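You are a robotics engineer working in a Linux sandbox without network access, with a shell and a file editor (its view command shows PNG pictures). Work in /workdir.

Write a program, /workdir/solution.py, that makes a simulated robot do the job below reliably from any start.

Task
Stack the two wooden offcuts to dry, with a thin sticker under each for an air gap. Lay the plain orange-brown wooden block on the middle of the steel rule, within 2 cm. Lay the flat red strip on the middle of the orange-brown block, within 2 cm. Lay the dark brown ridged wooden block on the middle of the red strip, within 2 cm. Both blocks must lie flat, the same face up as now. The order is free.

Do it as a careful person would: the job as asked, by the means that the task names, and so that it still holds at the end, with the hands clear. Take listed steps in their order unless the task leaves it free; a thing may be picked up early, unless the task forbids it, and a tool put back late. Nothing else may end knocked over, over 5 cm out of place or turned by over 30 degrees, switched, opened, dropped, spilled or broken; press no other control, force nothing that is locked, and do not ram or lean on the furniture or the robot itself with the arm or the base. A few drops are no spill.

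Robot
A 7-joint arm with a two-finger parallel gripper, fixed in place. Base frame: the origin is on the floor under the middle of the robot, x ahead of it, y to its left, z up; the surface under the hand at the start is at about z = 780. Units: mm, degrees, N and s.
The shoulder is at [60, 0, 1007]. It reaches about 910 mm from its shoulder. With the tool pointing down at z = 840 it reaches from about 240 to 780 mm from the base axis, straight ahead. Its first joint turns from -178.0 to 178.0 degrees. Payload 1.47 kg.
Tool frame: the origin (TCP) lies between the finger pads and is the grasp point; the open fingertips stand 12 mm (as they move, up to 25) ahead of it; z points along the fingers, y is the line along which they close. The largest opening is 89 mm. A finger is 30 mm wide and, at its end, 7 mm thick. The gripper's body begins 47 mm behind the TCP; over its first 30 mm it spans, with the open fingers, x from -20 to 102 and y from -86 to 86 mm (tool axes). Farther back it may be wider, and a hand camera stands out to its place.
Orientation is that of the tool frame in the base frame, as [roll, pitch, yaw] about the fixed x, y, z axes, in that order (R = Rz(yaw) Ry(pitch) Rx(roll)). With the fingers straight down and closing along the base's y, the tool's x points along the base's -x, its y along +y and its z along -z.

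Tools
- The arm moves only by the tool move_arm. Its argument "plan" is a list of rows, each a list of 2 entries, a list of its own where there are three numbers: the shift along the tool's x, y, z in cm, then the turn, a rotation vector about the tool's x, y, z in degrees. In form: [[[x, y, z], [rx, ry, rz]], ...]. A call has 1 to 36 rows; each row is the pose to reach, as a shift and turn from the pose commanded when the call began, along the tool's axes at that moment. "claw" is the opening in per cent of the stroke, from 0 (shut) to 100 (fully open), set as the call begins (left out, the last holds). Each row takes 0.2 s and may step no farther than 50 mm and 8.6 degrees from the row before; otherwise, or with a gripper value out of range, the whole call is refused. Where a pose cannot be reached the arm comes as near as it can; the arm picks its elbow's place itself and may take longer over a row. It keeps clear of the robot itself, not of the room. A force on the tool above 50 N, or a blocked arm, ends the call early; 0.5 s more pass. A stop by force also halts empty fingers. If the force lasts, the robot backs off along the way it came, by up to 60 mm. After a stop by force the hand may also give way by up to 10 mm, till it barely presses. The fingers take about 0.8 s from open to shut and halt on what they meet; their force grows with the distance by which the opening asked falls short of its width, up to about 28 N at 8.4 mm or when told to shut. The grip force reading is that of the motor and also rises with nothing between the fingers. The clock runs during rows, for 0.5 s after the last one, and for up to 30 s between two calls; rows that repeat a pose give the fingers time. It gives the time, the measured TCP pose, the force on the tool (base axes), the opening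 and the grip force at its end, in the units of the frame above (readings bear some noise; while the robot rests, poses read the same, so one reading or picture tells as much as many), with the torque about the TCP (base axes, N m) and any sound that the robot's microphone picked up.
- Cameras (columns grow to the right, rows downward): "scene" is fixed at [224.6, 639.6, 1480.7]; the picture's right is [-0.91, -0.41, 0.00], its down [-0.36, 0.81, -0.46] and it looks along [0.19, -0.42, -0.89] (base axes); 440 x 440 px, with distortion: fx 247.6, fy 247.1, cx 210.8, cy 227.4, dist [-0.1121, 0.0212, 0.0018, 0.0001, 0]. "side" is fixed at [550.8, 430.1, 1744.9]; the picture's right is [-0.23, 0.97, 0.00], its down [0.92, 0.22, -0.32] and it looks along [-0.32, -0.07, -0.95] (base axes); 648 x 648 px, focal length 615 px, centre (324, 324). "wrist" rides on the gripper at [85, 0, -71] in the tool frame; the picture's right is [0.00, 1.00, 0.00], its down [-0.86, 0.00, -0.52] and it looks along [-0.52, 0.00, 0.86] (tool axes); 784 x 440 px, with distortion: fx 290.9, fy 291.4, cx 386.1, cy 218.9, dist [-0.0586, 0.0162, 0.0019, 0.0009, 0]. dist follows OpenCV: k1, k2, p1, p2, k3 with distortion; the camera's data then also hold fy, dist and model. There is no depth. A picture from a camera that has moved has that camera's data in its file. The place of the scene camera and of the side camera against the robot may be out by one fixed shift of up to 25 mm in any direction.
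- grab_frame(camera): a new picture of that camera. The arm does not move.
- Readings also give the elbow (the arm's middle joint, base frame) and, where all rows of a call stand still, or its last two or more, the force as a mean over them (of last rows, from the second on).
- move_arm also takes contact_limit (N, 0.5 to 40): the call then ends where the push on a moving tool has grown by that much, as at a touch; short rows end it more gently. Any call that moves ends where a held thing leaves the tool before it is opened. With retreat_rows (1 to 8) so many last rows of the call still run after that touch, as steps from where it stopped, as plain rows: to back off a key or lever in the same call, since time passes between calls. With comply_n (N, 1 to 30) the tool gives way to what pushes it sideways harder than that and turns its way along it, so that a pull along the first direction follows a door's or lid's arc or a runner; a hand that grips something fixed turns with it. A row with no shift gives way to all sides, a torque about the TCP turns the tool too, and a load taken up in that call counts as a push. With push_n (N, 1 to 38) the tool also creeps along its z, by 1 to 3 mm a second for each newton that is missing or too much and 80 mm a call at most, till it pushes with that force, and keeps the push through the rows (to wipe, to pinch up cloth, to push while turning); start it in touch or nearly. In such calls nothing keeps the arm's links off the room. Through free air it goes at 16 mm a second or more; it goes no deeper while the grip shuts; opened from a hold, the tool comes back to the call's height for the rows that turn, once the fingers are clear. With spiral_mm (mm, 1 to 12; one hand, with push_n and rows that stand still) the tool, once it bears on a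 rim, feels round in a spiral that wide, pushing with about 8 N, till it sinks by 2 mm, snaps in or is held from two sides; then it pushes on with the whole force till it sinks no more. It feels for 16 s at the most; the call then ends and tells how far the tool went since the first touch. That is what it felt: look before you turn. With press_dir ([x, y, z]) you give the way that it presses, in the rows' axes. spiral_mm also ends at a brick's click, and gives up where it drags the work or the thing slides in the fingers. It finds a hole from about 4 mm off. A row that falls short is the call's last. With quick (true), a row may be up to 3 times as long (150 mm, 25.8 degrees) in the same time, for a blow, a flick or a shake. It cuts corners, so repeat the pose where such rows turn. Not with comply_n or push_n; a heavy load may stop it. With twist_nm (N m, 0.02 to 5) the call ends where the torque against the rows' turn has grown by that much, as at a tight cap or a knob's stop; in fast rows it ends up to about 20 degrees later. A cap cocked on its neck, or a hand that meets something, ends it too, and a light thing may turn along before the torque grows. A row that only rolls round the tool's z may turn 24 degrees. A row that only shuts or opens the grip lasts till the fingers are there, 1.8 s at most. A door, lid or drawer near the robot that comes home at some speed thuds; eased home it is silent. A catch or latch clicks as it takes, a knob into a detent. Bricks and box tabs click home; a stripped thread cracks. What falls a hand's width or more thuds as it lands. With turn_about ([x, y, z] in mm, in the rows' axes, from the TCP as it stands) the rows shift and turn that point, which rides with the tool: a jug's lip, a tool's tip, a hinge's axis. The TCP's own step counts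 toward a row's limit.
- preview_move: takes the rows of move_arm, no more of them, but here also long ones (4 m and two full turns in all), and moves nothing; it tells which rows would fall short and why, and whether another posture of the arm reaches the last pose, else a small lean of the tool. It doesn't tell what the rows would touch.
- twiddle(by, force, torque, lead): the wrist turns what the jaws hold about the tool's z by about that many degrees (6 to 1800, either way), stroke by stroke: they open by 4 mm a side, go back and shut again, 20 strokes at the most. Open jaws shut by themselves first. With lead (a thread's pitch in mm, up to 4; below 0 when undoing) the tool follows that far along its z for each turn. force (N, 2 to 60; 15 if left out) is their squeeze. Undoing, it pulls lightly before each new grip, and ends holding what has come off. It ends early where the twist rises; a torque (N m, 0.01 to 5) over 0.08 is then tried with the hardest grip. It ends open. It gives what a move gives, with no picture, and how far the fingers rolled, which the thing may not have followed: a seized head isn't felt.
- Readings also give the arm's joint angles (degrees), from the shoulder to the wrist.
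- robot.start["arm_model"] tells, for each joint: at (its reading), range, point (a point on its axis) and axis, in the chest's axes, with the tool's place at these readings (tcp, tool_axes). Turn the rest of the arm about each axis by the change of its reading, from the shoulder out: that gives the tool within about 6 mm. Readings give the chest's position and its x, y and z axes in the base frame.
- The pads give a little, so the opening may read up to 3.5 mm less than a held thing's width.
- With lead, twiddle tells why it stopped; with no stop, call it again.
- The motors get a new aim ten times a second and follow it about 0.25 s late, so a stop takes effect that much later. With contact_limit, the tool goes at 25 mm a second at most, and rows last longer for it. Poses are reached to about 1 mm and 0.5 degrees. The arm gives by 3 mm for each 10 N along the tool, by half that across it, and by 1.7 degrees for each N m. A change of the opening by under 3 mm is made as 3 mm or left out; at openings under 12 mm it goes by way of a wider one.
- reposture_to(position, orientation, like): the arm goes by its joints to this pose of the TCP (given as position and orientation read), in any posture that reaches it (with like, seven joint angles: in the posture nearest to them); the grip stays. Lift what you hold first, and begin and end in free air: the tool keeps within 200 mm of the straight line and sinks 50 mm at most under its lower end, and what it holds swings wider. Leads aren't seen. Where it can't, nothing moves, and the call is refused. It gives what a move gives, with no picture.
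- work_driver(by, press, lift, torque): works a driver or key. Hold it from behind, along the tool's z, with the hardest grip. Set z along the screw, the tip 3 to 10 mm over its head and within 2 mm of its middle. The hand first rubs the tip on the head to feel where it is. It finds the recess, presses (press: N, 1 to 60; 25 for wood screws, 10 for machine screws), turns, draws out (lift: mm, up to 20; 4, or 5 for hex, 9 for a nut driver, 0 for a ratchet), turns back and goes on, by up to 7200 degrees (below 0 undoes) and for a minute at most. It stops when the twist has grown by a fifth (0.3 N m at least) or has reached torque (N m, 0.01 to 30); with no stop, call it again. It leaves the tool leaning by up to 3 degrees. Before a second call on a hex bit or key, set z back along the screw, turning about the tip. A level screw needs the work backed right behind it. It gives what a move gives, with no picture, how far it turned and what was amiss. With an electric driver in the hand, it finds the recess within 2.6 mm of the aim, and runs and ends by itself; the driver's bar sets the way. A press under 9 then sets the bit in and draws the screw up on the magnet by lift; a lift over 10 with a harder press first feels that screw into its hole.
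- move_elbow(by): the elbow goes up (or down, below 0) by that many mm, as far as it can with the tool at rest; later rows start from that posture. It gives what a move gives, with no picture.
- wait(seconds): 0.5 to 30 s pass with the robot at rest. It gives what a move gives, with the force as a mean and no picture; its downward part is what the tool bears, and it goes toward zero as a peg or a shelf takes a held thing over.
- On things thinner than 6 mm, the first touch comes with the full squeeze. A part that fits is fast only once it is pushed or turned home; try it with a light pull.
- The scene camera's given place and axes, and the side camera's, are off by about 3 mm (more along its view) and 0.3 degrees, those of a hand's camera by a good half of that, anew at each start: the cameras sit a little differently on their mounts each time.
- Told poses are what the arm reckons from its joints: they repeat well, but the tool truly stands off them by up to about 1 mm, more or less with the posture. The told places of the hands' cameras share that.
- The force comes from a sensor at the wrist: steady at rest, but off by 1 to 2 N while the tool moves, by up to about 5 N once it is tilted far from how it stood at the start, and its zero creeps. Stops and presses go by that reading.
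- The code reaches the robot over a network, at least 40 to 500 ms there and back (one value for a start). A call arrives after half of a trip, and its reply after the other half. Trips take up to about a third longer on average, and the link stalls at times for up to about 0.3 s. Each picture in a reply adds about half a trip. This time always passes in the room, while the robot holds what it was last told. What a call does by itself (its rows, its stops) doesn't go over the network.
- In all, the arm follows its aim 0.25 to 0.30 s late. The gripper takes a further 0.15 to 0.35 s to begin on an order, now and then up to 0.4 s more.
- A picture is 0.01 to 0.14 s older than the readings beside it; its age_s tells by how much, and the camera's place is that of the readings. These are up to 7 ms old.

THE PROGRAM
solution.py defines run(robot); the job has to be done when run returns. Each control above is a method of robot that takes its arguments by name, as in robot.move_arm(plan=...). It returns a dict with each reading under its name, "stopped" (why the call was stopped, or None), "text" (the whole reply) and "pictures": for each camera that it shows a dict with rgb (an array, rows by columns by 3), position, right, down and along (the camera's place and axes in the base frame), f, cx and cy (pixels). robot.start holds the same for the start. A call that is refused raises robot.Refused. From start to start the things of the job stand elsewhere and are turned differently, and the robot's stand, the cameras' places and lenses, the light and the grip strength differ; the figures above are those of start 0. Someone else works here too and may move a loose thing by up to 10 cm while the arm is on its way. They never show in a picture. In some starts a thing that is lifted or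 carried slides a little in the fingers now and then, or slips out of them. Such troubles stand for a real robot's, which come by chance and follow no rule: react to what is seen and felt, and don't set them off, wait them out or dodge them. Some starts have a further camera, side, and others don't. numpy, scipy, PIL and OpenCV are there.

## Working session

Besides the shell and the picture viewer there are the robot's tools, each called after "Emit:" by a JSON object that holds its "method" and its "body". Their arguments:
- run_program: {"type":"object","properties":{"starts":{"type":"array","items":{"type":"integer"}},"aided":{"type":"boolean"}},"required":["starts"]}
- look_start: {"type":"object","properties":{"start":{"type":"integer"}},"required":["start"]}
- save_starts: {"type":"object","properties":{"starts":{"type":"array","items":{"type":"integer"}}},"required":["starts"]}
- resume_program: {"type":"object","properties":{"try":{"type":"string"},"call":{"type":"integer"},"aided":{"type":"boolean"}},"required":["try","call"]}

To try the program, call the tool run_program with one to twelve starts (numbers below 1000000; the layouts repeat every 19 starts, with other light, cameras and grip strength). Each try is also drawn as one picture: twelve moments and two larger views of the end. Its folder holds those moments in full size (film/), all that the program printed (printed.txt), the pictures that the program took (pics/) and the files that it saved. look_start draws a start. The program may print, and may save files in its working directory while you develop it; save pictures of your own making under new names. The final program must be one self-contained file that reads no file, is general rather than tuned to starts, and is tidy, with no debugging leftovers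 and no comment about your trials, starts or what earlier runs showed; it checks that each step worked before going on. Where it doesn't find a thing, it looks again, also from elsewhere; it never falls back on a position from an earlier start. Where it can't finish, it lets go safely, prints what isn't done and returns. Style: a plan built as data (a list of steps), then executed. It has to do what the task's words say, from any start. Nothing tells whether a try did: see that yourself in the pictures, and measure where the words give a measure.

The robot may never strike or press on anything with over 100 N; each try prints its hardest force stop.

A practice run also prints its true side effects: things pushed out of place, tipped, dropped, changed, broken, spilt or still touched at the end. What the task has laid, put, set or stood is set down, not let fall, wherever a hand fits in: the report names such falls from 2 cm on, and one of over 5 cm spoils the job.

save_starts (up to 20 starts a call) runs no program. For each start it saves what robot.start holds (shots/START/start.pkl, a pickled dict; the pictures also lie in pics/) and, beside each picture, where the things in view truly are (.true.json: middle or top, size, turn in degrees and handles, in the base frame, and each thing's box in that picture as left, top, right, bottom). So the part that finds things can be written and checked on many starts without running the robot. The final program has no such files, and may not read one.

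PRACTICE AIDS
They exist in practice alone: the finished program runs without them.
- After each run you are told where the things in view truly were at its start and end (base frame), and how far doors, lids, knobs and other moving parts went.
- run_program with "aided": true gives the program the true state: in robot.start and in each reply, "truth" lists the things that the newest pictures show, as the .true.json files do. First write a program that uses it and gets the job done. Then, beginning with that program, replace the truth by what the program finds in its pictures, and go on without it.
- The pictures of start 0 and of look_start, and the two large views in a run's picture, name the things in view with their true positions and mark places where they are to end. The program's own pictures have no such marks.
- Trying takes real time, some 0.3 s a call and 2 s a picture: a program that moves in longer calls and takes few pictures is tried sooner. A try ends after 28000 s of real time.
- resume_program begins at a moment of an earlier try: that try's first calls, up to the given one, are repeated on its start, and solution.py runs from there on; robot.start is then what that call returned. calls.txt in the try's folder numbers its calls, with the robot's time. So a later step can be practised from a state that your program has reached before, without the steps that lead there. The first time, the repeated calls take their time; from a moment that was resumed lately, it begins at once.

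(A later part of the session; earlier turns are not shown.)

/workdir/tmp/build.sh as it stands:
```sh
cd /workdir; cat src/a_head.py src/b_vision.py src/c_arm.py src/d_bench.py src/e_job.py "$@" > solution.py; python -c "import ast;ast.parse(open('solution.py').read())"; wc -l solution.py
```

```bash
cd /workdir && sed -n 1,420p solution.py
```

```text
"""Stack two wooden offcuts on thin stickers: rule, plain block, red strip, ridged block.

The wrist camera finds each thing by fitting a model of it to the picture. Every pick and
every set-down ends by touch, and every layer is looked at again before the next one follows.
Units are mm and degrees; poses are 4 x 4 matrices in the base frame.
"""
import contextlib
import itertools
from collections import namedtuple

import cv2
import numpy as np
from scipy.spatial.transform import Rotation

BENCH_Z = 780.0
SHOULDER = np.array([60.0, 0.0, 1007.0])
ARM_LENGTH = 910.0
UP = np.array([0.0, 0.0, 1.0])


# ---------------------------------------------------------------- geometry

def frame(position=(0, 0, 0), roll=0.0, pitch=0.0, yaw=0.0):
    pose = np.eye(4)
    pose[:3, :3] = Rotation.from_euler("xyz", [roll, pitch, yaw], degrees=True).as_matrix()
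    pose[:3, 3] = position
    return pose


def shifted(pose, by):
    """The pose moved by a vector given in the base frame."""
    return frame(by) @ pose


def carried(pose, points):
    return np.asarray(points, float) @ pose[:3, :3].T + pose[:3, 3]


def direction(heading):
    return np.array([np.cos(np.radians(heading)), np.sin(np.radians(heading)), 0.0])


def heading_of(pose):
    return np.degrees(np.arctan2(pose[1, 0], pose[0, 0]))


def tilt_of(pose):
    return np.degrees(np.arccos(min(1.0, abs(pose[2, 2]))))


def azimuth(point):
    return np.degrees(np.arctan2(point[1] - SHOULDER[1], point[0] - SHOULDER[0]))


def wrap(angle, period=360.0):
    return (angle + period / 2) % period - period / 2


def apart(a, b):
    """Level distance between the origins of two poses."""
    return float(np.linalg.norm(a[:2, 3] - b[:2, 3]))


def agree(a, b):
    """Whether two poses of a thing are much the same; its two ends look alike."""
    return (np.linalg.norm(a[:3, 3] - b[:3, 3]) < 8 and abs(tilt_of(a) - tilt_of(b)) < 6
            and abs(wrap(heading_of(a) - heading_of(b), 180)) < 4)


def ramp(value, zero, one):
    return np.clip((value - zero) / (one - zero), 0.0, 1.0)


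def box(x, y, z):
    """The eight corners of a box with these three ranges."""
    return np.array(list(itertools.product(x, y, z)), float)


def outline(points):
    """The convex footprint of some points, seen from above."""
    return cv2.convexHull(np.float32(np.asarray(points)[:, :2]))[:, 0].astype(float)


def gap(a, b):
    """The room between two convex footprints; below zero where they overlap."""
    sides = np.vstack([a - np.roll(a, 1, axis=0), b - np.roll(b, 1, axis=0)])
    sides = sides[np.linalg.norm(sides, axis=1) > 1e-3]
    normals = sides[:, ::-1] * [1, -1] / np.linalg.norm(sides, axis=1)[:, None]
    on_a, on_b = a @ normals.T, b @ normals.T
    return float(np.maximum(on_a.min(0) - on_b.max(0), on_b.min(0) - on_a.max(0)).max())


# ---------------------------------------------------------------- the things

class Thing:
    """A cross-section in y and z, drawn out along x. The origin is the middle of the underside."""

    def __init__(self, name, length, section, boxes, colour):
        self.name, self.length, self.colour = name, length, colour
        self.width = 2 * max(y for y, _ in section)
        self.height = max(z for _, z in section)
        self.thin = self.height < 6
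        ends = (-length / 2, length / 2)
        self.boxes = [box(ends, y, z) for y, z in boxes]
        self.corners = box(ends, (-self.width / 2, self.width / 2), (0, self.height))
        self.edge_points, self.edge_tangents, self.edge_faces = self._edge_samples(section)
        self.inner_points = np.array([
            [x, y, z] for (y0, y1), (z0, z1) in boxes
            for x in np.linspace(3 - length / 2, length / 2 - 3, 9)
            for y in np.linspace(y0 + 3, y1 - 3, 2 + int((y1 - y0) / 20))
            for z in ((z1,) if z1 - z0 < 10 else (z0 + 3, z1))])

    def _edge_samples(self, section):
        """Points along all edges, with each edge's direction and the normals of its two faces."""
        half = np.array([self.length / 2, 0, 0])
        ring = np.array([[0, y, z] for y, z in section], float)
        sides = np.roll(ring, -1, axis=0) - ring
        normals = np.cross(sides, [1, 0, 0]) / np.linalg.norm(sides, axis=1)[:, None]
        edges = []
        for i, corner in enumerate(ring):
            edges.append((corner - half, corner + half, normals[i - 1], normals[i]))
            for end in (-half, half):
                edges.append((corner + end, corner + sides[i] + end, normals[i], end / half[0]))
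        samples = []
        for a, b, *faces in edges:
            size = np.linalg.norm(b - a)
            count = min(60, int(size / 3.5))
            samples += [(a + (b - a) * (k + 1) / (count + 1), (b - a) / size, faces)
                        for k in range(count if size > 8 else 0)]
        return [np.array(column) for column in zip(*samples)]

    def visible_edges(self, eye):
        """The edge samples seen from a point in the thing's frame, and which are on a contour."""
        rays = eye - self.edge_points
        facing = np.einsum("nkj,nj->nk", self.edge_faces, rays) > 0
        seen = facing.all(axis=1) & (not self.thin) | (facing[:, 0] != facing[:, 1])
        rays = np.where(np.abs(rays) < 1e-6, 1e-6, rays)
        for corners in self.boxes:
            near = (corners.min(0) + 0.3 - self.edge_points) / rays
            far = (corners.max(0) - 0.3 - self.edge_points) / rays
            enters, leaves = np.minimum(near, far).max(1), np.maximum(near, far).min(1)
            seen &= ~((enters < leaves) & (leaves > 0))
        return seen, ~facing.all(axis=1)

    def footprint(self, pose):
        return outline(carried(pose, self.corners))

    def bottom(self, pose):
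        return carried(pose, self.corners)[:, 2].min()

    def top(self, pose):
        return carried(pose, self.corners)[:, 2].max()


def slab(name, length, width, height, colour):
    y = width / 2
    return Thing(name, length, [(-y, 0), (y, 0), (y, height), (-y, height)],
                 [((-y, y), (0, height))], colour)


# Hue ranges (red is 0, yellow 60) that the middle of a thing lies in, and its least saturation.
Colour = namedtuple("Colour", "low high saturation")

RULE = slab("steel rule", 450, 34, 2, None)
BLOCK = slab("orange-brown block", 100, 60, 35, Colour(23, 36, 0.16))
STRIP = slab("red strip", 100, 30, 3, Colour(-8, 8, 0.25))
RIDGED = Thing("dark ridged block", 90,
               [(-30, 0), (30, 0), (30, 30), (18, 30), (18, 6), (-18, 6), (-18, 30), (-30, 30)],
               [((-30, 30), (0, 6)), ((-30, -18), (0, 30)), ((18, 30), (0, 30))],
               Colour(14, 24, 0.10))
THINGS = (RULE, BLOCK, STRIP, RIDGED)   # from the bottom of the stack to its top


# ---------------------------------------------------------------- the gripper

def tip_reach(opening):
    """How far the fingertips stand ahead of the TCP; the linkage lengthens as it shuts."""
    return float(np.interp(opening, [0, 18, 31, 40, 49, 62, 76, 89],
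                           [24.3, 25.1, 24.7, 23.8, 22.8, 20.6, 16.7, 12.1]))


def finger_parts(opening):
    """Boxes round the tip, the blade and the knuckle of both fingers, in the tool frame."""
    tip, inner = tip_reach(opening), opening / 2
    return [box((-wide, wide), (side * inner, side * (inner + thick)), (tip - back, tip - front))
            for side in (-1, 1)
            for wide, thick, front, back in ((15, 8, 0, 9), (15, 14, 9, 40), (19, 42, 40, 80))]


# ---------------------------------------------------------------- seeing

# How far a fit may move a pose: shifts along and turns about the thing's x, y and z.
ON_A_PLANE = (60, 60, 3, 0, 0, 30)
IN_THE_FINGERS = (15, 2, 10, 0, 2, 0)
ANYHOW = (60, 60, 30, 15, 25, 30)

# support: the share of the model's edges that the picture bears out; shown: the share of them
# that is in view; whole: whether both ends are in view.
Sighting = namedtuple("Sighting", "pose support shown whole", defaults=(0.0, 0.0, False))


def merit(sighting):
    return sighting.support * (1 + sighting.shown + 0.3 * sighting.whole)


class View:
    """One picture of the wrist camera, with the colour maps that the searches need."""

    def __init__(self, picture, hand, opening):
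        self.eye = np.array(picture["position"], float)
        self.axes = np.array([picture[key] for key in ("right", "down", "along")], float)
        self.focal = np.array([picture["f"], picture.get("fy", picture["f"])], float)
        self.centre = np.array([picture["cx"], picture["cy"]], float)
        self.dist = np.array(picture.get("dist", np.zeros(5)), float)
        self.fingers = [carried(hand, part) for part in finger_parts(opening)]

        rgb = cv2.GaussianBlur(np.float32(picture["rgb"]), (0, 0), 0.8)
        self.size = rgb.shape[:2]
        peak, burnt = rgb.max(axis=2), rgb[..., 0] > 242
        greys = rgb[(peak - rgb.min(axis=2) < 0.25 * peak) & (peak > 25) & (peak < 230)]
        if len(greys) > 1000:
            rgb /= np.median(greys / greys.mean(axis=1, keepdims=True), axis=0)
        red, green, blue = cv2.split(rgb)
        light = rgb.mean(axis=2)
        chroma = cv2.merge([red - (green + blue) / 2, 0.866 * (green - blue)])
        self.features = np.dstack([light + 12, chroma])
        smooth = cv2.GaussianBlur(chroma, (0, 0), 1.5)
        self.hue = np.degrees(np.arctan2(smooth[..., 1], smooth[..., 0]))
        # Where the red channel is at its limit, orange comes out as yellow.
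        self.hue[burnt & (self.hue > 30) & (self.hue < 68)] = 30
        self.saturation = np.linalg.norm(chroma, axis=2) / (peak + 10)

    def project(self, points):
        local = (points - self.eye) @ self.axes.T
        x, y = (np.clip(local[..., i] / np.maximum(local[..., 2], 1.0), -2, 2) for i in (0, 1))
        k1, k2, p1, p2, k3 = self.dist
        r2 = x * x + y * y
        scale = 1 + r2 * (k1 + r2 * (k2 + r2 * k3))
        return np.stack([x * scale + 2 * p1 * x * y + p2 * (r2 + 2 * x * x),
                         y * scale + p1 * (r2 + 2 * y * y) + 2 * p2 * x * y],
                        axis=-1) * self.focal + self.centre

    def on_plane(self, pixels, z):
        """Where the rays of these pixels meet a level plane; rays near the horizon are left out."""
        flat = cv2.undistortPoints(((pixels - self.centre) / self.focal)[:, None], np.eye(3),
                                   self.dist)[:, 0]
        rays = np.column_stack([flat, np.ones(len(flat))]) @ self.axes
        rays = rays[rays[:, 2] < -0.3]
        return self.eye + rays * ((z - self.eye[2]) / rays[:, 2:])

    def sample(self, image, pixels):
        """Interpolated values of a map at pixels of any array shape; zero outside the picture."""
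        grid = np.float32(pixels).reshape(len(pixels), -1, 2)
        values = cv2.remap(image, grid, None, cv2.INTER_LINEAR)
        return values.reshape(pixels.shape[:-1] + image.shape[2:])

    def covered(self, solids):
        """The mask of the picture that some convex solids cover."""
        mask = np.zeros(self.size, np.uint8)
        for corners in solids:
            between = (corners[:, None] + corners[None]).reshape(-1, 3) / 2
            between = between[(between - self.eye) @ self.axes[2] > 10]
            if len(between):
                hull = cv2.convexHull(np.int32(np.round(self.project(between) * 8)))
                cv2.fillConvexPoly(mask, hull, 1, shift=3)
        return mask

    def clear_of(self, solids):
        """The mask of the picture that neither the fingers nor these solids hide."""
        hidden = cv2.dilate(self.covered(self.fingers + solids), np.ones((5, 5), np.uint8))
        clear = np.float32(1 - hidden)
        clear[:3] = clear[-3:] = clear[:, :3] = clear[:, -3:] = 0
        return clear

    def likeness(self, thing, slack):
        """How well each pixel suits a thing's colour, with so much slack on its hue."""
        if thing.colour is None:
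            return np.float32(ramp(self.saturation, 0.25, 0.15))
        low, high, saturation = thing.colour
        return np.float32(ramp(self.hue, low - slack, low) * ramp(self.hue, high + slack, high)
                          * ramp(self.saturation, 0.5 * saturation, saturation))


class Finder:
    """Finds one thing in one view, past the solids that may hide it."""

    def __init__(self, view, thing, hiders=()):
        self.view, self.thing = view, thing
        self.clear = view.clear_of(list(hiders))
        self.behind = view.covered(hiders)
        self.like = view.likeness(thing, slack=10)

    def _match_edges(self, pose, reach):
        """For each edge sample in view, the best picture edge within reach across it."""
        view, thing = self.view, self.thing
        seen, contour = thing.visible_edges(carried(np.linalg.inv(pose), view.eye))
        points, contour = thing.edge_points[seen], contour[seen]
        pixels = view.project(carried(pose, points))
        along = view.project(carried(pose, points + thing.edge_tangents[seen])) - pixels
        along /= np.linalg.norm(along, axis=1, keepdims=True) + 1e-9
        across = along[:, ::-1] * [1, -1]
        outside = view.project(carried(pose, points + thing.edge_faces[seen].sum(axis=1)))
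        across[(across * (outside - pixels)).sum(axis=1) < 0] *= -1
        if len(thing.boxes) > 1:
            body = np.float32(view.covered([carried(pose, part) for part in thing.boxes]))
            contour &= view.sample(body, pixels + 4 * across) < 0.5
        usable = np.all([view.sample(self.clear, pixels + k * across) > 0.9 for k in (-2, 2)], 0)

        # Lines across the edges, in half pixels, with three pixels to spare at either end.
        offsets = np.arange(-reach - 3, reach + 3.1, 0.5)
        lines = pixels[:, None] + offsets[:, None] * across[:, None]
        profile = np.mean([view.sample(view.features, lines + k * along[:, None])
                           for k in (-2, 0, 2)], axis=0)
        like = view.sample(self.like, lines)
        offsets, lines = offsets[6:-6], lines[:, 6:-6]
        change = (profile[:, :-4] - profile[:, 4:])[:, 4:-4]
        step = np.linalg.norm(change, axis=2)
        contrast = step / profile[:, 6:-6, 0].clip(12)
        inner, outer = like[:, :-12], like[:, 12:]
        if thing.colour is None:
            suits = inner * np.where(change[..., 0] > 0, 1.0, 0.5)
        else:
            suits = np.where(contour[:, None], inner * (1 - 0.4 * outer), np.minimum(inner, outer))
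        peaks = step >= cv2.dilate(step, np.ones((1, 5), np.uint8))
        peaks[:, [0, -1]] = False
        worth = peaks * ramp(contrast, 0.03, 0.10) * suits * (view.sample(self.clear, lines) > 0.9)
        favour = (1 + 0.3 * ramp(contrast, 0, 0.5)) * (1 - 0.3 * (offsets / reach) ** 2)
        best = np.argmax(worth * favour, axis=1)
        worth = worth[np.arange(len(best)), best]
        targets = pixels + offsets[best, None] * across
        return points[usable], across[usable], targets[usable], worth[usable], usable.mean()

    def fit(self, guess, freedom, reaches=(12, 8, 5, 3, 3)):
        """Pull the model's edges onto the picture's, moving it only in the free directions."""
        free = np.flatnonzero(freedom)
        spread = np.array(freedom, float)[free]

        def pose_at(values):
            move = np.zeros(6)
            move[free] = values
            return guess @ frame(move[:3], *move[3:])

        values = np.zeros(len(free))
        for reach in reaches:
            points, across, targets, worth, _ = self._match_edges(pose_at(values), reach)
            if worth.sum() < 8:
                return Sighting(guess)

            def misses(trial):
                pixels = self.view.project(carried(pose_at(trial), points))
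                return ((targets - pixels) * across).sum(axis=1)

            miss = misses(values)
            slope = np.column_stack([(miss - misses(values + 0.1 * unit)) / 0.1
                                     for unit in np.eye(len(free))])
            move = np.zeros(len(free))
            for scale in (reach, reach / 2, reach / 3, reach / 3):
                weight = worth / (1 + ((miss - slope @ move) / scale) ** 2) ** 2 / 4
                move = np.linalg.solve(slope.T * weight @ slope + np.diag(spread ** -2),
                                       slope.T * weight @ miss - values / spread ** 2)
            values = values + move
        return self._rate(pose_at(values))

    def fit_level(self, guess):
        """Fit the thing lying level at the guess's height, where its size must come out right."""
        found = self.fit(guess, ON_A_PLANE)
        ray = found.pose[:3, 3] - self.view.eye
        excess = (guess[2, 3] - found.pose[2, 3]) / ray[2]
        return found._replace(pose=shifted(found.pose, excess * ray),
                              support=found.support * ramp(abs(excess), 0.08, 0.04))

    def fit_propped(self, guess):
        """Fit the thing leaning or lying on something low; for that, most of it must be in view."""
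        found = self.fit(guess, ANYHOW, reaches=(20, 14, 10, 7, 5, 3, 3))
        afloat, tilt = self.thing.bottom(found.pose) - BENCH_Z, tilt_of(found.pose)
        propped = (tilt > 4 or afloat > 6) and tilt < 50
        likely = propped * ramp(afloat, -18, -10) * ramp(afloat, 34, 26)
        return found._replace(support=found.support * likely * ramp(found.shown, 0.5, 0.7))

    def _rate(self, pose):
        """How much of the model the picture bears out; nothing where the colour is another."""
        view, thing = self.view, self.thing
        scale = view.focal[0] / np.linalg.norm(pose[:3, 3] - view.eye)
        points, _, _, worth, shown = self._match_edges(pose, np.ceil(2 * (1.2 + 0.8 * scale)) / 2)
        pixels = view.project(carried(pose, thing.inner_points))
        pixels = np.int32(pixels[view.sample(self.clear, pixels) > 0.9])
        if len(points) < 10 or len(pixels) < 3:
            return Sighting(pose)
        marks, ends, sides = ramp(worth, 0, 0.5), [], []
        at_end = np.abs(points[:, 0]) > thing.length / 2 - 0.1
        for sign in (-1, 1):
            end = marks[at_end & (sign * points[:, 0] > 0)]
            side = marks[~at_end & (sign * points[:, 1] > 0)]
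            if len(end) >= 4:
                ends += [end.mean()] if thing.colour else self._band_stops(pose, sign)
            if len(side) >= 4:
                sides.append(side.mean())
        if not ends or not sides:
            return Sighting(pose)
        support = 0.7 * np.mean(ends + sides) + 0.3 * min(ends + sides)
        support *= ramp(self.like[pixels[:, 1], pixels[:, 0]].mean(), 0.4, 0.8)
        if thing.colour:
            hue = np.median(view.hue[pixels[:, 1], pixels[:, 0]])
            support *= ramp(hue, thing.colour.low - 4, thing.colour.low)
            support *= ramp(hue, thing.colour.high + 4, thing.colour.high)
        return Sighting(pose, float(support), float(shown), len(ends) == 2)

    def _band_stops(self, pose, sign):
        """How clearly a bright band stops at one end of the model, if that place is in view."""
        view, thing = self.view, self.thing
        half = thing.width / 2
        spots = [[(sign * (thing.length / 2 + x), y, thing.height)
                  for y in (-half - 5, 5 - half, 0, half - 5, half + 5)]
                 for x in (-12, -9, -6, 5, 7, 9)]
        pixels = view.project(carried(pose, spots))
        light = np.ma.log(np.ma.masked_where(view.sample(self.clear, pixels) < 0.9,
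                                             view.sample(view.features, pixels)[..., 0]))
        band = np.ma.median(light[:, 1:4], axis=1) - light[:, [0, 4]].mean(axis=1)
        if min(band[:3].count(), band[3:].count()) < 2:
            return []
```

```bash
cd /workdir && sed -n 420,820p solution.py
```

```text
            return []
        within, beyond = band[:3].mean(), band[3:].mean()
        return [ramp(within, 0.1, 0.25) * ramp(beyond / max(within, 0.1), 0.8, 0.5)]

    def search(self, z, centre, radius):
        """Sightings of the thing lying level at a height, within a circle."""
        propose = self._coloured_patches if self.thing.colour else self._long_bands
        return [self.fit_level(guess) for guess in propose(z, centre[:2], radius)]

    def search_propped(self, centre, radius):
        """Sightings of the thing propped up by something, within a circle."""
        return [self.fit_propped(guess @ frame(pitch=pitch))
                for guess in self._coloured_patches(BENCH_Z + 18, centre[:2], radius)
                for pitch in (-22, 0, 22)]

    def _coloured_patches(self, z, centre, radius):
        """Poses that cover as much of the thing's colour as they can, a few for each patch."""
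        view, thing = self.view, self.thing
        like = view.likeness(thing, slack=4)
        gain = cv2.GaussianBlur((2 * like - 1) * self.clear, (0, 0), 1.5)
        mask = cv2.morphologyEx(np.uint8(like * self.clear > 0.5), cv2.MORPH_OPEN, np.ones((3, 3)))
        mask |= self.behind
        count, labels = cv2.connectedComponents(cv2.dilate(mask, np.ones((7, 7))))
        yaws = np.arange(0, 180, 7.5)
        turned = np.array([carried(frame(yaw=yaw), thing.inner_points) for yaw in yaws])
        for label in range(1, count):
            pixels = np.argwhere((labels == label) & (mask > 0))[::2, ::-1]
            if len(pixels) < 60:
                continue
            spots = view.on_plane(pixels, z + thing.height / 2)[:, :2]
            spots = np.unique(np.round(spots / 5), axis=0) * 5
            if len(spots) < 25:
                continue
            spots = spots[np.linalg.norm(spots - centre, axis=1) < radius]
            spots = spots[::1 + len(spots) // 700]
            if not len(spots):
                continue
            places = np.column_stack([spots, np.full(len(spots), z)])
            scores = view.sample(gain, view.project(places[:, None, None] + turned)).mean(axis=2)
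            for _ in range(4):
                i, k = np.unravel_index(np.argmax(scores), scores.shape)
                if scores[i, k] < 0.1:
                    break
                yield frame(places[i], yaw=yaws[k])
                near = np.linalg.norm(spots - spots[i], axis=1) < 11
                scores[np.ix_(near, np.abs(wrap(yaws - yaws[k], 180)) < 20)] = -1

    def _long_bands(self, z, centre, radius):
        """Poses where a view from above shows an even, brighter band of the thing's size."""
        view, thing = self.view, self.thing
        side = 7    # cells from the band's middle to its rim
        cell = thing.width / 2 / side
        n = int((radius + thing.length / 2 + 20) / cell)
        ticks = np.arange(-n, n + 1) * cell
        xs, ys = np.meshgrid(ticks + centre[0], ticks + centre[1])
        pixels = view.project(np.dstack([xs, ys, np.full_like(xs, z + thing.height)]))
        maps = np.dstack([np.log(view.features[..., 0]), self.clear, self.like])
        plan = view.sample(maps, pixels)
        length = int(thing.length / cell) | 1

        def at(image, down=0, right=0):
            return np.roll(image, (-down, -right), axis=(0, 1))

        found = []
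        for yaw in np.arange(0, 180, 2.0):
            turn = cv2.getRotationMatrix2D((n, n), yaw, 1.0)
            light, clear, like = cv2.split(cv2.warpAffine(plan, turn, plan.shape[1::-1]))
            rows, columns = cv2.blur(light, (7, 2)), cv2.blur(light, (2, 11))
            left, right = (at(rows, s * (side - 2)) - at(rows, s * (side + 2)) for s in (-1, 1))
            uneven = sum(np.abs(at(rows, 2 * s) - at(rows, 4 * s)) for s in (-1, 1))
            rim = np.minimum(left, right)
            band = ramp(rim, 0, 0.15) * ramp(uneven - rim / 2, 0.5, 0.2) * like
            clear = np.float32(clear > 0.9)
            band = (band - 0.35) * at(clear, side + 2) * at(clear, -side - 2)
            score = cv2.blur(band, (length, 1), borderType=cv2.BORDER_CONSTANT)
            for s in (-1, 1):
                inner, outer = s * (length // 2 - 2), s * (length // 2 + 2)
                end = ramp(at(columns, 0, inner) - at(columns, 0, outer), 0, 0.15) - 0.5
                score += 0.12 * end * at(clear, 0, inner) * at(clear, 0, outer)
            row, column = np.unravel_index(np.argmax(score), score.shape)
            place = carried(frame((*centre, z), yaw=yaw), [ticks[column], ticks[row], 0])
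            found.append((score[row, column], frame(place, yaw=yaw)))
        return [pose for score, pose in sorted(found, key=lambda f: -f[0])[:5] if score > 0.05]


# ---------------------------------------------------------------- moving

class Setback(Exception):
    """Something went wrong that another attempt may put right."""


def hand_at(position, heading, lean=0.0):
    """Fingers down and the camera toward the heading; a lean swings the tips that way too."""
    return frame(position, 180.0, -lean, heading)


def outward(heading, place):
    """Of a heading and its opposite, the one that points away from the robot."""
    return azimuth(place) + wrap(heading - azimuth(place), 180)


def within_reach(hand):
    """Whether upper arm and forearm span the way from the shoulder to the wrist."""
    along = hand[:3, 2]
    wrist = hand[:3, 3] - 247 * along - SHOULDER
    aside = wrist - (wrist @ along) * along
    return np.linalg.norm(wrist - 76 * aside / np.linalg.norm(aside)) < 633


def viewpoint(place, heading, distance):
    """A pose that points at a place from a distance, as upright as the reach allows."""
    poses = [hand_at(place, outward(choice, place), lean) @ frame((0, 0, -distance))
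             for lean in range(0, 55, 5) for choice in (heading, azimuth(place))]
    return next(filter(within_reach, poses), poses[-1])


def between(start, end, step):
    """Hand poses that lead straight from one to another; the camera stays on the outer side."""
    def values(hand):
        roll, pitch, yaw = Rotation.from_matrix(hand[:3, :3]).as_euler("xyz", degrees=True)
        radial = azimuth(hand[:3, 3])
        return np.array([*hand[:3, 3], roll % 360, pitch, radial + wrap(yaw - radial)])

    first, change = values(start), values(end) - values(start)
    count = int(max(np.linalg.norm(change[:3]) / step, np.linalg.norm(change[3:]) / 7)) + 1
    return [frame(row[:3], *row[3:]) for row in np.linspace(first, first + change, count + 1)[1:]]


class Arm:
    """The robot's controls in terms of poses."""

    STROKE = 89.0
    TOUCH_N = 3.0
    ROWS_PER_CALL = 24

    def __init__(self, robot):
        self.robot = robot
        self._note(robot.start)

    def _note(self, reply):
        self.pose = frame(reply["position"], *reply["orientation"])
        self.opening = reply["width"]
        self.stopped = reply["stopped"]

    def _run(self, way, **options):
        """Go through these poses; False if the robot stopped on the way."""
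        for first in range(0, len(way), self.ROWS_PER_CALL):
            part = way[first:first + self.ROWS_PER_CALL]
            rows = np.linalg.inv(self.pose) @ np.array(part)
            turns = Rotation.from_matrix(rows[:, :3, :3]).as_rotvec(degrees=True)
            plan = np.stack([rows[:, :3, 3] / 10, turns], axis=1).tolist()
            self._note(self.robot.move_arm(plan=plan, **options))
            if self.stopped:
                return False
            if np.linalg.norm(self.pose[:3, 3] - part[-1][:3, 3]) > 9:
                raise Setback("the arm fell short of a pose")
        return True

    def _way(self, goals, step):
        return [pose for a, b in zip([self.pose] + goals, goals) for pose in between(a, b, step)]

    def move(self, goals, step=40.0, **options):
        """Go through free air by way of these poses, and settle at the last."""
        if not self._run(self._way(goals, step) + goals[-1:], **options):
            raise Setback("a move was " + self.stopped.split(";")[0])

    def rise(self, by):
        self.move([shifted(self.pose, by * UP)], step=20)

    def travel(self, goal, over):
        """Go to a pose with the hand no lower on the way than a height."""
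        lifted = [shifted(pose, max(0.0, over - pose[2, 3]) * UP) for pose in (self.pose, goal)]
        self.move(lifted + [goal])

    def feel(self, goal, slack):
        """Creep to a pose until a touch; returns how far short of it the hand stopped.

        A touch that comes more than the slack short of it counts only if it comes again.
        """
        short = np.inf
        for _ in range(4):
            rest = self.pose[:3, 3] - goal[:3, 3]
            near = shifted(goal, rest * min(1.0, 16 / (np.linalg.norm(rest) + 1e-6)))
            way = between(self.pose, near, 4.5) + between(near, goal, 1.5)
            arrived = self._run(way, contact_limit=self.TOUCH_N)
            before, short = short, np.linalg.norm(self.pose[:3, 3] - goal[:3, 3])
            if arrived or short < slack or before - short < 2.5:
                break
        return short

    def grip(self, opening):
        self._run([self.pose], claw=min(100.0, 100 * opening / self.STROKE))

    def holds(self, thing):
        return abs(self.opening - thing.width) < min(4.5, 0.1 * thing.width)

    def unfold(self, hand):
        """Go to a pose by the joints, into the elbow-up posture that has room all round."""
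        radial = azimuth(hand[:3, 3])
        self._note(self.robot.reposture_to(
            position=hand[:3, 3].tolist(),
            orientation=Rotation.from_matrix(hand[:3, :3]).as_euler("xyz", degrees=True).tolist(),
            like=[float(radial), 0, 0, 100, 0, 80, float(wrap(radial - heading_of(hand)))]))

    def look(self):
        picture = self.robot.grab_frame(camera="wrist")["pictures"]["wrist"]
        return View(picture, self.pose, self.opening)


# ---------------------------------------------------------------- what lies where

SEEN = 0.6          # least support of a sighting that is believed
CARRY_GAP = 28.0    # a carried thing stays about this low over the bench, so a slip does no harm
CROSS_GAP = 12.0    # and this low over what it crosses

# hand: the pose at full depth; opening: the fingers' opening on the way down; room: beside them.
Grasp = namedtuple("Grasp", "hand opening room")


def finger_sweep(thing, opening):
    """The space that the fingers pass through between an opening and a thing's width."""
    return [np.vstack(pair) for pair in zip(finger_parts(opening), finger_parts(thing.width))]


class Bench:
    """The poses of the things that lie on the bench, and the room between them."""

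    def __init__(self):
        self.poses = {}

    def others(self, thing):
        return [(other, pose) for other, pose in self.poses.items() if other is not thing]

    def tall(self, thing):
        """The other things that stand well up from the bench."""
        return [(other, pose) for other, pose in self.others(thing)
                if other.top(pose) > BENCH_Z + 10]

    def lying_on(self, thing):
        """The things that rest on a thing, or on what rests on it."""
        own = self.poses[thing]
        return [(other, pose) for other, pose in self.others(thing)
                if pose[2, 3] > own[2, 3] + thing.height - 1
                and gap(other.footprint(pose), thing.footprint(own)) < 0]

    def lies_flat_on(self, thing, support):
        pose = self.poses[thing]
        return tilt_of(pose) < 4 and abs(pose[2, 3] - support.top(self.poses[support])) < 4

    def level_under(self, thing, pose):
        """The height of what lies under a thing's middle and no higher than its underside."""
        middle = outline(carried(pose, box((-1, 1), (-1, 1), (0,))))
        return max([BENCH_Z] + [other.top(place) for other, place in self.others(thing)
                                if other.top(place) < pose[2, 3] + 4
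                                and gap(other.footprint(place), middle) < 0])

    def is_propped(self, thing):
        """Whether a thing leans, or lies on something that is not one of the job's things."""
        pose = self.poses[thing]
        return tilt_of(pose) > 4 or pose[2, 3] > self.level_under(thing, pose) + 5

    def see(self, view, thing, in_hand=(), radius=150.0):
        """Bring a thing's pose up to date from a view; returns the sighting, or None.

        The known pose gives way only to a clearly better sighting that shows both ends.
        """
        known = self.poses[thing]
        hiders = self.lying_on(thing) + list(in_hand)
        finder = Finder(view, thing,
                        [carried(pose, part) for other, pose in hiders for part in other.boxes])

        def best_of(sightings):
            telling = [found for found in sightings if found.whole or agree(found.pose, known)]
            return max(telling, default=Sighting(known),
                       key=lambda found: merit(found) * (1.2 if agree(found.pose, known) else 1))

        refit = finder.fit_propped if self.is_propped(thing) else finder.fit_level
        best = best_of([refit(known)])
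        if radius and best.support < 0.7:
            heights = {BENCH_Z} | {round(other.top(pose)) for other, pose in self.tall(thing)
                                   if thing.colour and apart(pose, known) < radius}
            for height in heights:
                best = best_of([best] + finder.search(height, known[:3, 3], radius))
        if radius and thing.colour and best.support < 0.7:
            propped = best_of(finder.search_propped(known[:3, 3], radius))
            best = propped if propped.support > best.support + 0.1 else best
        if best.support < SEEN or best.shown < 0.15:
            return None
        pose = best.pose
        if not best.whole:
            pose = pose @ frame(carried(np.linalg.inv(pose), known[:3, 3]) * (1, 0, 0))
        afloat = pose[2, 3] - self.level_under(thing, pose)
        if tilt_of(pose) < 4 and afloat < 4:
            pose = shifted(pose, -afloat * UP)
        self.poses[thing] = pose
        return best

    def room(self, solids, obstacles):
        """The least level gap between some solids and those obstacles that reach up to them."""
        return min([100.0] + [gap(outline(solid), other.footprint(pose))
                              for other, pose in obstacles for solid in solids
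                              if solid[:, 2].min() < other.top(pose) + 1])

    def obstacles_round(self, thing):
        """What the fingers must stay clear of: all but a block that carries the thing."""
        own = self.poses[thing]
        return [(other, pose) for other, pose in self.others(thing)
                if other is RULE or abs(other.top(pose) - own[2, 3]) > 4 or tilt_of(own) > 4]

    def choose_grasp(self, thing, share):
        """A grasp across the thing's width with room for it, near a share of the way outward."""
        pose = self.poses[thing]
        if abs(wrap(heading_of(pose) - azimuth(pose[:3, 3]))) > 90:
            pose = pose @ frame(yaw=180)
        limit, depth = (50, -6) if thing.thin else (25, 4)
        obstacles, rated = self.obstacles_round(thing), []
        for offset in range(-limit, limit + 1, 5):
            for lean in range(0, 32, 2):
                tips = (offset, 0, depth + 15 * np.sin(np.radians(lean)))
                hand = pose @ hand_at(tips, 0, lean) @ frame((0, 0, -tip_reach(thing.width)))
                if within_reach(shifted(hand, 45 * UP)):
                    break
            for spare in (16, 10):
                opening = thing.width + spare
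                sweep = [carried(hand, part) for part in finger_sweep(thing, opening)]
                room = self.room(sweep, obstacles)
                worth = min(room, 7) + spare / 3 - abs(offset - share * limit) / 15 - lean / 8
                rated.append((worth, Grasp(hand, opening, room)))
        return max(rated, key=lambda pair: pair[0])[1]

    def rule_frame(self):
        """The rule's pose with y toward the back of the bench, away from the robot."""
        pose = self.poses[RULE]
        return pose if pose[:3, 1] @ (pose[:3, 3] - SHOULDER) > 0 else pose @ frame(yaw=180)

    def plan_route(self, thing, grip, goal):
        """Low poses for a held thing that lead from where it is to over a goal.

        The route stays behind the rule's line, which is known to be over the bench, passes
        beside the tall things where it can, and climbs where it nears one.
        """
        release = np.linalg.inv(grip)
        start, rule = self.poses[thing], self.rule_frame()
        tall = [(other.footprint(pose), other.top(pose), apart(pose, goal) > 25)
                for other, pose in self.tall(thing)]
        to_rule = np.linalg.inv(rule)
        low, high = sorted(carried(to_rule, [start[:3, 3], goal[:3, 3]])[:, 0])
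        corners = [(start[:3, 3] + goal[:3, 3]) / 2]
        corners += [carried(rule, (x, y, 0))
                    for x in np.arange(low + 50, high + 50, 50) for y in range(0, 241, 40)]

        def by_way_of(corner):
            turn = shifted(goal, corner - goal[:3, 3])
            return [hand @ grip for a, b in ((start, turn), (turn, goal))
                    for hand in between(a @ release, b @ release, 22)]

        def cost(route):
            total = 0.0
            for before, pose in zip([start] + route, route):
                footprint = thing.footprint(pose)
                hazard = sum(8 * ramp(gap(footprint, other), 25, 0)
                             for other, _, avoid in tall if avoid)
                hazard += 2 * ramp(carried(to_rule, pose[:3, 3])[1], 100, 200)
                hazard += 50 * (not within_reach(shifted(pose @ release, CARRY_GAP * UP)))
                total += (1 + hazard) * apart(before, pose)
            return total

        route = [start] + min(map(by_way_of, corners), key=cost)
        least = BENCH_Z + max(CARRY_GAP, thing.height + 2)
        needs = [max([least] + [top + CROSS_GAP for other, top, _ in tall
                                if gap(thing.footprint(pose), other) < 30]) for pose in route]
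        return [shifted(pose, (max(needs[max(i - 1, 0):i + 2]) - thing.bottom(pose)) * UP)
                for i, pose in enumerate(route)]


# ---------------------------------------------------------------- the job

# A thing is to lie on another, crosswise to a third, this far along from the middle.
Layer = namedtuple("Layer", "thing on across along", defaults=(0.0,))

STACK = [Layer(BLOCK, on=RULE, across=RULE),
         Layer(STRIP, on=BLOCK, across=RULE),
         Layer(RIDGED, on=STRIP, across=STRIP)]

SWEEPS = ((470, 25), (430, 15), (540, 40))   # the hand's distance from the shoulder, and its lean
SWEEP_TURNS = (0, 40, -40, 80, -80)
GRASP_SHARES = (0, -0.8, 0.8, -0.4, 0.4)     # places along a thing, tried in turn while grasps fail
ATTEMPTS = 20
TOLERANCES = (7.0, 10.0, 13.0)   # for a layer after its first, second and later set-downs
FINAL_TOLERANCE = 16.0
NEARBY = 110.0                   # things with middles this close may touch or hide each other


class Unfinished(Exception):
    """A step that cannot be done."""


class Job:
    """The steps of the plan, and the moves that they are made of."""

    def __init__(self, robot):
```

```bash
cd /workdir && sed -n 820,1191p solution.py
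```

```text
    def __init__(self, robot):
        self.arm, self.bench = Arm(robot), Bench()
        self.start_azimuth = azimuth(self.arm.pose[:3, 3])
        self.held = None        # the thing in the fingers
        self.grip = None        # its pose in the tool frame
        self.bias = None        # what turns the camera's idea of that pose into the true one
        self.origin = None      # where the hand took it
        self.misses = 0         # grasps that failed since the last good one

    # ---- looking

    def survey(self, things=THINGS, least=0.45):
        """Sweep the bench from above, then nearer and farther, until these things are found."""
        best = {thing: Sighting(None) for thing in things}
        for (reach, lean), turn in itertools.product(SWEEPS, SWEEP_TURNS):
            wanted = [thing for thing, found in best.items()
                      if found.support < 0.68 or found.shown < 0.9 or not found.whole]
            swept = (reach, lean) != SWEEPS[0]
            if not wanted or (swept and all(best[thing].support > 0.85 for thing in wanted)):
                break
            heading = self.start_azimuth + turn
            hand = hand_at(SHOULDER + reach * direction(heading) + 93 * UP, heading, lean)
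            try:
                self.rise_clear()
                self.arm.unfold(hand)
            except self.arm.robot.Refused:
                continue
            view = self.arm.look()
            middle = view.on_plane(np.array([view.centre - (0, 70)]), BENCH_Z)[0]
            for thing in wanted:
                radius = 700 if thing.colour else 400
                for found in Finder(view, thing).search(BENCH_Z, middle, radius):
                    if found.shown > 0.25 and apart(found.pose, frame(SHOULDER)) < ARM_LENGTH:
                        best[thing] = max(best[thing], found, key=merit)
        missing = [thing.name for thing in things if best[thing].support < least]
        if missing:
            raise Unfinished("could not find the " + " or the ".join(missing))
        self.bench.poses.update({thing: found.pose for thing, found in best.items()})

    def safe_height(self):
        tops = [thing.top(pose) for thing, pose in self.bench.poses.items()]
        return max([BENCH_Z + BLOCK.height] + tops) + 45

    def rise_clear(self):
        if self.arm.pose[2, 3] < self.safe_height() - 3:
            self.arm.rise(self.safe_height() - self.arm.pose[2, 3])

    def look_over(self, thing, farther=0.0, turn=0.0):
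        """A view from above a thing; the long rule lies across the picture."""
        pose = self.bench.poses[thing]
        distance, across = (190, 90) if thing is RULE else (80, 0)
        heading = heading_of(pose) + across + turn
        place = np.append(pose[:2, 3], thing.top(pose))
        place += farther / 4 * direction(outward(heading, place))
        self.arm.travel(viewpoint(place, heading, distance + farther), self.safe_height())
        return self.arm.look()

    def sees_well(self, view, thing, radius=150.0):
        """Whether a view shows all of a thing that is not under another."""
        found = self.bench.see(view, thing, radius=radius)
        return bool(found and (found.whole or self.bench.lying_on(thing)))

    def spot(self, thing):
        """Whether a thing is seen near its known place: from close by, higher up or aslant."""
        for farther, turn in ((0, 0), (180, 0), (60, 55), (60, -55)):
            if self.sees_well(self.look_over(thing, farther, turn), thing, 150 + farther):
                if farther > 100:
                    self.bench.see(self.look_over(thing), thing)
                return True
        return False

    def locate(self, thing):
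        """Find a thing near its known place, else under a stray upper layer, else anywhere."""
        poses = self.bench.poses
        if self.spot(thing):
            return
        for layer in reversed(STACK[THINGS.index(thing):]):
            near = apart(poses[layer.thing], poses[thing]) < NEARBY
            if near and not self.in_place(layer, FINAL_TOLERANCE):
                self.set_aside(layer.thing)
                if self.spot(thing):
                    return
        if not self.bench.lying_on(thing):
            self.survey([thing], least=0.7)
            if self.spot(thing):
                return
        raise Setback("could not see the " + thing.name)

    def inspect(self, things):
        """Look at these things from over the rule, upper layers first, and at what lies by."""
        view = self.look_over(RULE)
        for thing in reversed(THINGS):
            if thing not in things:
                self.bench.see(view, thing, radius=0)
            elif not self.sees_well(view, thing):
                self.locate(thing)

    def middle_of(self, layer):
        """The point on its support where a layer's middle belongs."""
        return carried(self.bench.poses[layer.on], (layer.along, 0, layer.on.height))

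    def off_place(self, layer):
        return apart(self.bench.poses[layer.thing], frame(self.middle_of(layer)))

    def in_place(self, layer, tolerance):
        """Whether a layer lies flat in its place; what is set aside need only be out of the way."""
        if layer not in STACK:
            return self.off_place(layer) < 25
        return self.off_place(layer) < tolerance and self.bench.lies_flat_on(layer.thing, layer.on)

    def faulty(self, layers):
        """These layers from the lowest that is out of its place on; none if all lie well."""
        return list(itertools.dropwhile(lambda low: self.in_place(low, FINAL_TOLERANCE), layers))

    def faulty_under(self, layer):
        return self.faulty(STACK[:STACK.index(layer)]) if layer in STACK else []

    def goal_of(self, layer, grip):
        """The layer's pose at rest, turned so that the hand's camera stays on the outer side."""
        middle = self.middle_of(layer)
        across = heading_of(self.bench.poses[layer.across]) + 90
        radial, now = azimuth(middle), heading_of(self.arm.pose)

        def effort(pose):
            heading = heading_of(pose @ np.linalg.inv(grip))
            off = wrap(heading - radial)
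            return abs(radial + off - (radial + wrap(now - radial))) + 1000 * (abs(off) > 115)

        return min((frame(middle, yaw=across + turn) for turn in (0, 180)), key=effort)

    # ---- handling

    def pick(self, thing):
        """Take a thing by its width, after a last look at it from just above."""
        arm, bench = self.arm, self.bench
        # What props a strip up may be in the fingers' way, so its near end is tried first.
        turn = self.misses + (thing.thin and bench.is_propped(thing))
        grasp = bench.choose_grasp(thing, GRASP_SHARES[int(turn) % len(GRASP_SHARES)])
        cramped = grasp.room < 2 or self.misses >= len(GRASP_SHARES)
        if cramped and thing.thin and tilt_of(bench.poses[thing]) < 4:
            self.misses = 0
            self.slide_free(thing)
            raise Setback("there was no room for the fingers beside the " + thing.name)
        before = bench.poses[thing]
        normal = before[:3, 2]
        arm.grip(grasp.opening)
        arm.travel(shifted(grasp.hand, 46 * normal), self.safe_height())
        if thing.thin and arm.feel(shifted(grasp.hand, 22 * normal), 0) > 4:
            self.misses += 1
            raise Setback("the fingers met something over the " + thing.name)
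        found = bench.see(arm.look(), thing)
        after = bench.poses[thing]
        if not found or not agree(before, after):
            raise Setback("the " + thing.name + " was no longer where it had been")
        hand = shifted(grasp.hand, after[:3, 3] - before[:3, 3])
        arm.move([shifted(hand, ((arm.pose[:3, 3] - hand[:3, 3]) @ normal) * normal)])
        self.misses += 1
        slack = 13 if thing.thin else 3
        if arm.feel(hand, slack) > slack:
            raise Setback("the fingers met something beside the " + thing.name)
        if thing.thin and after[2, 3] > BENCH_Z + 10:
            # The fingers lengthen as they shut, and would drag the block under them along.
            arm.rise(tip_reach(thing.width) - tip_reach(grasp.opening))
        arm.grip(0)
        if not arm.holds(thing):
            arm.grip(max(grasp.opening, arm.opening + 6))
            raise Setback("the fingers missed the " + thing.name)

        grip = np.linalg.inv(arm.pose) @ after
        _, pitch, yaw = Rotation.from_matrix(grip[:3, :3]).as_euler("xyz", degrees=True)
        self.grip = frame(grip[:3, 3] * (1, 0, 1), 180, pitch, 180 * round(yaw / 180))
        self.held, self.origin, self.bias, self.misses = thing, arm.pose, np.eye(4), 0
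        seen = self.see_held(arm.look())
        if seen is not None:
            self.bias = self.grip @ np.linalg.inv(seen)
        bench.poses[thing] = arm.pose @ self.grip

    def see_held(self, view):
        """The held thing's pose in the tool frame as the camera has it, or None."""
        finder = Finder(view, self.held)
        guess = self.arm.pose @ np.linalg.inv(self.bias) @ self.grip
        found = max((finder.fit(shifted(guess, -sag * UP), IN_THE_FINGERS, (20, 14, 10, 7, 5, 3))
                     for sag in np.arange(0, self.held.height, 10)), key=lambda s: s.support)
        return np.linalg.inv(self.arm.pose) @ found.pose if found.support > 0.55 else None

    def convey(self, poses, support):
        """Take the held thing through these poses, then look at it and at its support."""
        arm, thing = self.arm, self.held
        arm.move([pose @ np.linalg.inv(self.grip) for pose in poses], step=36)
        if not arm.holds(thing):
            raise Setback(f"the {thing.name} slipped out")
        view = arm.look()
        seen = self.see_held(view)
        if seen is not None:
            self.grip = self.bias @ seen
        pose = self.bench.poses[thing] = arm.pose @ self.grip
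        if not thing.thin and self.grip[2, 3] - thing.height > tip_reach(thing.width) - 9:
            raise Setback(f"the {thing.name} slid down to the fingertips")
        if apart(pose, self.bench.poses[support]) < (20 if support is RULE else 130):
            self.bench.see(view, support, in_hand=[(thing, pose)])

    def carry(self, layer):
        """Bring the held thing over its place, with a look after the lift and before each climb."""
        thing, bench = layer.thing, self.bench
        route = bench.plan_route(thing, self.grip, self.goal_of(layer, self.grip))
        bottoms = [thing.bottom(pose) for pose in route]
        stops = [i for i in range(1, len(route)) if i == 1 or bottoms[i] > bottoms[i - 1] + 3]
        for first, last in zip([0] + stops, stops + [len(route)]):
            self.convey(route[first:last], layer.on)
        for _ in range(3):
            if self.faulty_under(layer):
                raise Setback(f"what the {thing.name} is to lie on has shifted")
            now, over = bench.poses[thing], self.goal_of(layer, self.grip)
            if apart(now, over) < 2:
                break
            over[2, 3] = max(over[2, 3] + CROSS_GAP, bottoms[-1])
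            self.convey([shifted(now, max(0.0, over[2, 3] - now[2, 3]) * UP), over], layer.on)

    def set_down(self):
        """Lower the held thing until it rests on something, then let go and rise."""
        arm, thing = self.arm, self.held
        for level in (self.bench.level_under(thing, arm.pose @ self.grip), BENCH_Z):
            drop = thing.bottom(arm.pose @ self.grip) - level
            arm.feel(shifted(arm.pose, -(drop + 7) * UP), 11)
            if not arm.holds(thing):
                raise Setback(f"the {thing.name} slipped out")
            if arm.stopped:
                self.let_go()
                return
        raise Setback(f"nothing was felt under the {thing.name}")

    def let_go(self):
        """Open the fingers round what they held, note where that must lie now, and rise."""
        thing, self.held = self.held, None
        pose = self.arm.pose @ self.grip
        level = self.bench.level_under(thing, pose)
        self.bench.poses[thing] = frame((*pose[:2, 3], level), yaw=heading_of(pose))
        if self.arm.holds(thing):
            self.arm.grip(thing.width + 12)
        self.free_hand()

    def free_hand(self):
        """Get the hand empty, open and clear; what it holds is set down where there is room."""
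        arm, thing = self.arm, self.held
        if thing and arm.holds(thing):
            pose = arm.pose @ self.grip
            crowded = any(gap(thing.footprint(pose), other.footprint(place)) < 5
                          for other, place in self.bench.tall(thing))
            aloft = pose[2, 3] > self.bench.level_under(thing, pose) + 20
            if (crowded and aloft) or pose[2, 3] < BENCH_Z - 4:
                arm.travel(shifted(self.origin, CARRY_GAP * UP), arm.pose[2, 3] + CROSS_GAP)
            self.set_down()
        elif thing:
            self.let_go()
        self.rise_clear()
        if arm.opening < Arm.STROKE - 4:
            arm.grip(Arm.STROKE)

    def slide_free(self, thing):
        """Draw a flat thing with the fingertips to where the fingers have room beside it."""
        arm, bench = self.arm, self.bench
        pose, rule = bench.poses[thing], bench.rule_frame()
        obstacles = bench.obstacles_round(thing)
        tall = [(other, place) for other, place in obstacles if not other.thin]

        def worth(way):
            passing = bench.room([carried(shifted(pose, way * part), thing.corners)
                                  for part in (0.3, 0.6)], tall)
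            end = shifted(pose, way)
            reach = box((-15, 15), (-thing.width / 2 - 22, thing.width / 2 + 22), (-6, 0))
            behind = carried(np.linalg.inv(rule), end[:3, 3])[1]
            return (min(bench.room([carried(end, reach)], obstacles), 10) + 3 * min(passing, 3)
                    + min(behind, 0) - max(behind - 120, 0) / 10 - np.linalg.norm(way) / 20)

        way = max((length * direction(heading_of(pose) + turn)
                   for length in (30, 50, 70, 90) for turn in range(0, 360, 30)), key=worth)
        top = carried(pose, (0, 0, thing.height))
        hand = hand_at(top + tip_reach(0) * UP, outward(heading_of(pose), top))
        arm.grip(0)
        arm.travel(shifted(hand, 40 * UP), self.safe_height())
        if arm.feel(shifted(hand, -6 * UP), 10) < 10 and arm.stopped:
            arm.move([shifted(arm.pose, way)], step=5, push_n=4)
            bench.poses[thing] = shifted(pose, way)
        self.rise_clear()

    # ---- the steps

    def lay(self, layer):
        """Lay a thing in its place, again if need be, until a look shows it there."""
        thing, laid = layer.thing, 0
        for _ in range(ATTEMPTS):
            try:
                self.free_hand()
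                if self.off_place(layer) < 40 or self.faulty_under(layer):
                    self.inspect([thing, layer.on])
                    if self.faulty_under(layer):
                        self.rebuild(self.faulty_under(layer))
                    elif self.in_place(layer, TOLERANCES[min(max(laid - 1, 0), 2)]):
                        return
                self.locate(thing)
                self.pick(thing)
                self.carry(layer)
                self.set_down()
                laid += 1
            except Setback as why:
                print(f"Trying again: {why}.")
        raise Unfinished(f"the {thing.name} would not come to lie on the {layer.on.name}")

    def set_aside(self, thing):
        """Lay a thing on the rule beside its middle, on the side with more room."""
        def worth(layer):
            spot = frame(self.middle_of(layer), yaw=heading_of(self.bench.poses[RULE]) + 90)
            others = [pair for pair in self.bench.others(thing) if pair[0] is not RULE]
            room = self.bench.room([carried(shifted(spot, -3 * UP), thing.corners)], others)
            return min(room, 35) + apart(spot, self.bench.poses[STRIP]) / 100

        self.lay(max((Layer(thing, RULE, RULE, along) for along in (-130, 130)), key=worth))

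    def rebuild(self, layers):
        """Lay these layers anew, after setting aside the later ones that are in the way."""
        poses, lowest = self.bench.poses, layers[0].thing
        print(f"Building anew from the {lowest.name}.")
        for thing, *_ in reversed(STACK[STACK.index(layers[0]) + 1:]):
            if min(apart(poses[thing], poses[other]) for other in (RULE, lowest)) < NEARBY:
                self.set_aside(thing)
        for layer in layers:
            self.lay(layer)

    def make_room(self):
        """Measure the rule, and set aside what lies where the stack and the fingers will go."""
        self.inspect([RULE])
        site = carried(self.bench.poses[RULE], box((-55, 55), (-55, 55), (-2, 0)))
        for thing in (RIDGED, STRIP):
            if self.bench.room([site], [(thing, self.bench.poses[thing])]) < 8:
                self.set_aside(thing)

    def check_stack(self):
        """Look at the whole stack once more, and build it anew from a layer that has shifted."""
        for last_look in (False, True):
            self.inspect([RULE, STRIP, RIDGED])
            layers = self.faulty(STACK)
            if not layers:
                return
            if last_look:
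                raise Unfinished(f"the {layers[0].thing.name} is not in its place")
            self.rebuild(layers)


# ---------------------------------------------------------------- the plan

Step = namedtuple("Step", "aim method arguments", defaults=((),))


def build_plan():
    return [Step("find the things", Job.survey),
            Step("make room at the middle of the rule", Job.make_room),
            *(Step(f"lay the {layer.thing.name} on the {layer.on.name}", Job.lay, (layer,))
              for layer in STACK),
            Step("check the stack", Job.check_stack)]


def run(robot):
    job, plan = Job(robot), build_plan()
    for number, step in enumerate(plan):
        try:
            step.method(job, *step.arguments)
        except (Unfinished, Setback, robot.Refused) as why:
            print(f"Stopped: {why}. Not done: {'; '.join(rest.aim for rest in plan[number:])}.")
            with contextlib.suppress(Setback, robot.Refused):
                job.free_hand()
            return
    print("The stack is built.")
```

```bash
cd /workdir && sed -i 's/def misses(trial):/def misses(probe):/; s/pose_at(trial)/pose_at(probe)/' src/b_vision.py && sh tmp/build.sh && grep -n "probe\|trial" solution.py; cp solution.py tmp/solution_028.py; rm -rf src_bak_028; cp -r src src_bak_028; python -m pyflakes solution.py 2>&1 | head; md5sum solution.py
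```

```text
1191 solution.py
349:            def misses(probe):
350:                pixels = self.view.project(carried(pose_at(probe), points))
python3.13: No module named pyflakes
36e4c597d4501319ba51e94071e372df  solution.py
```

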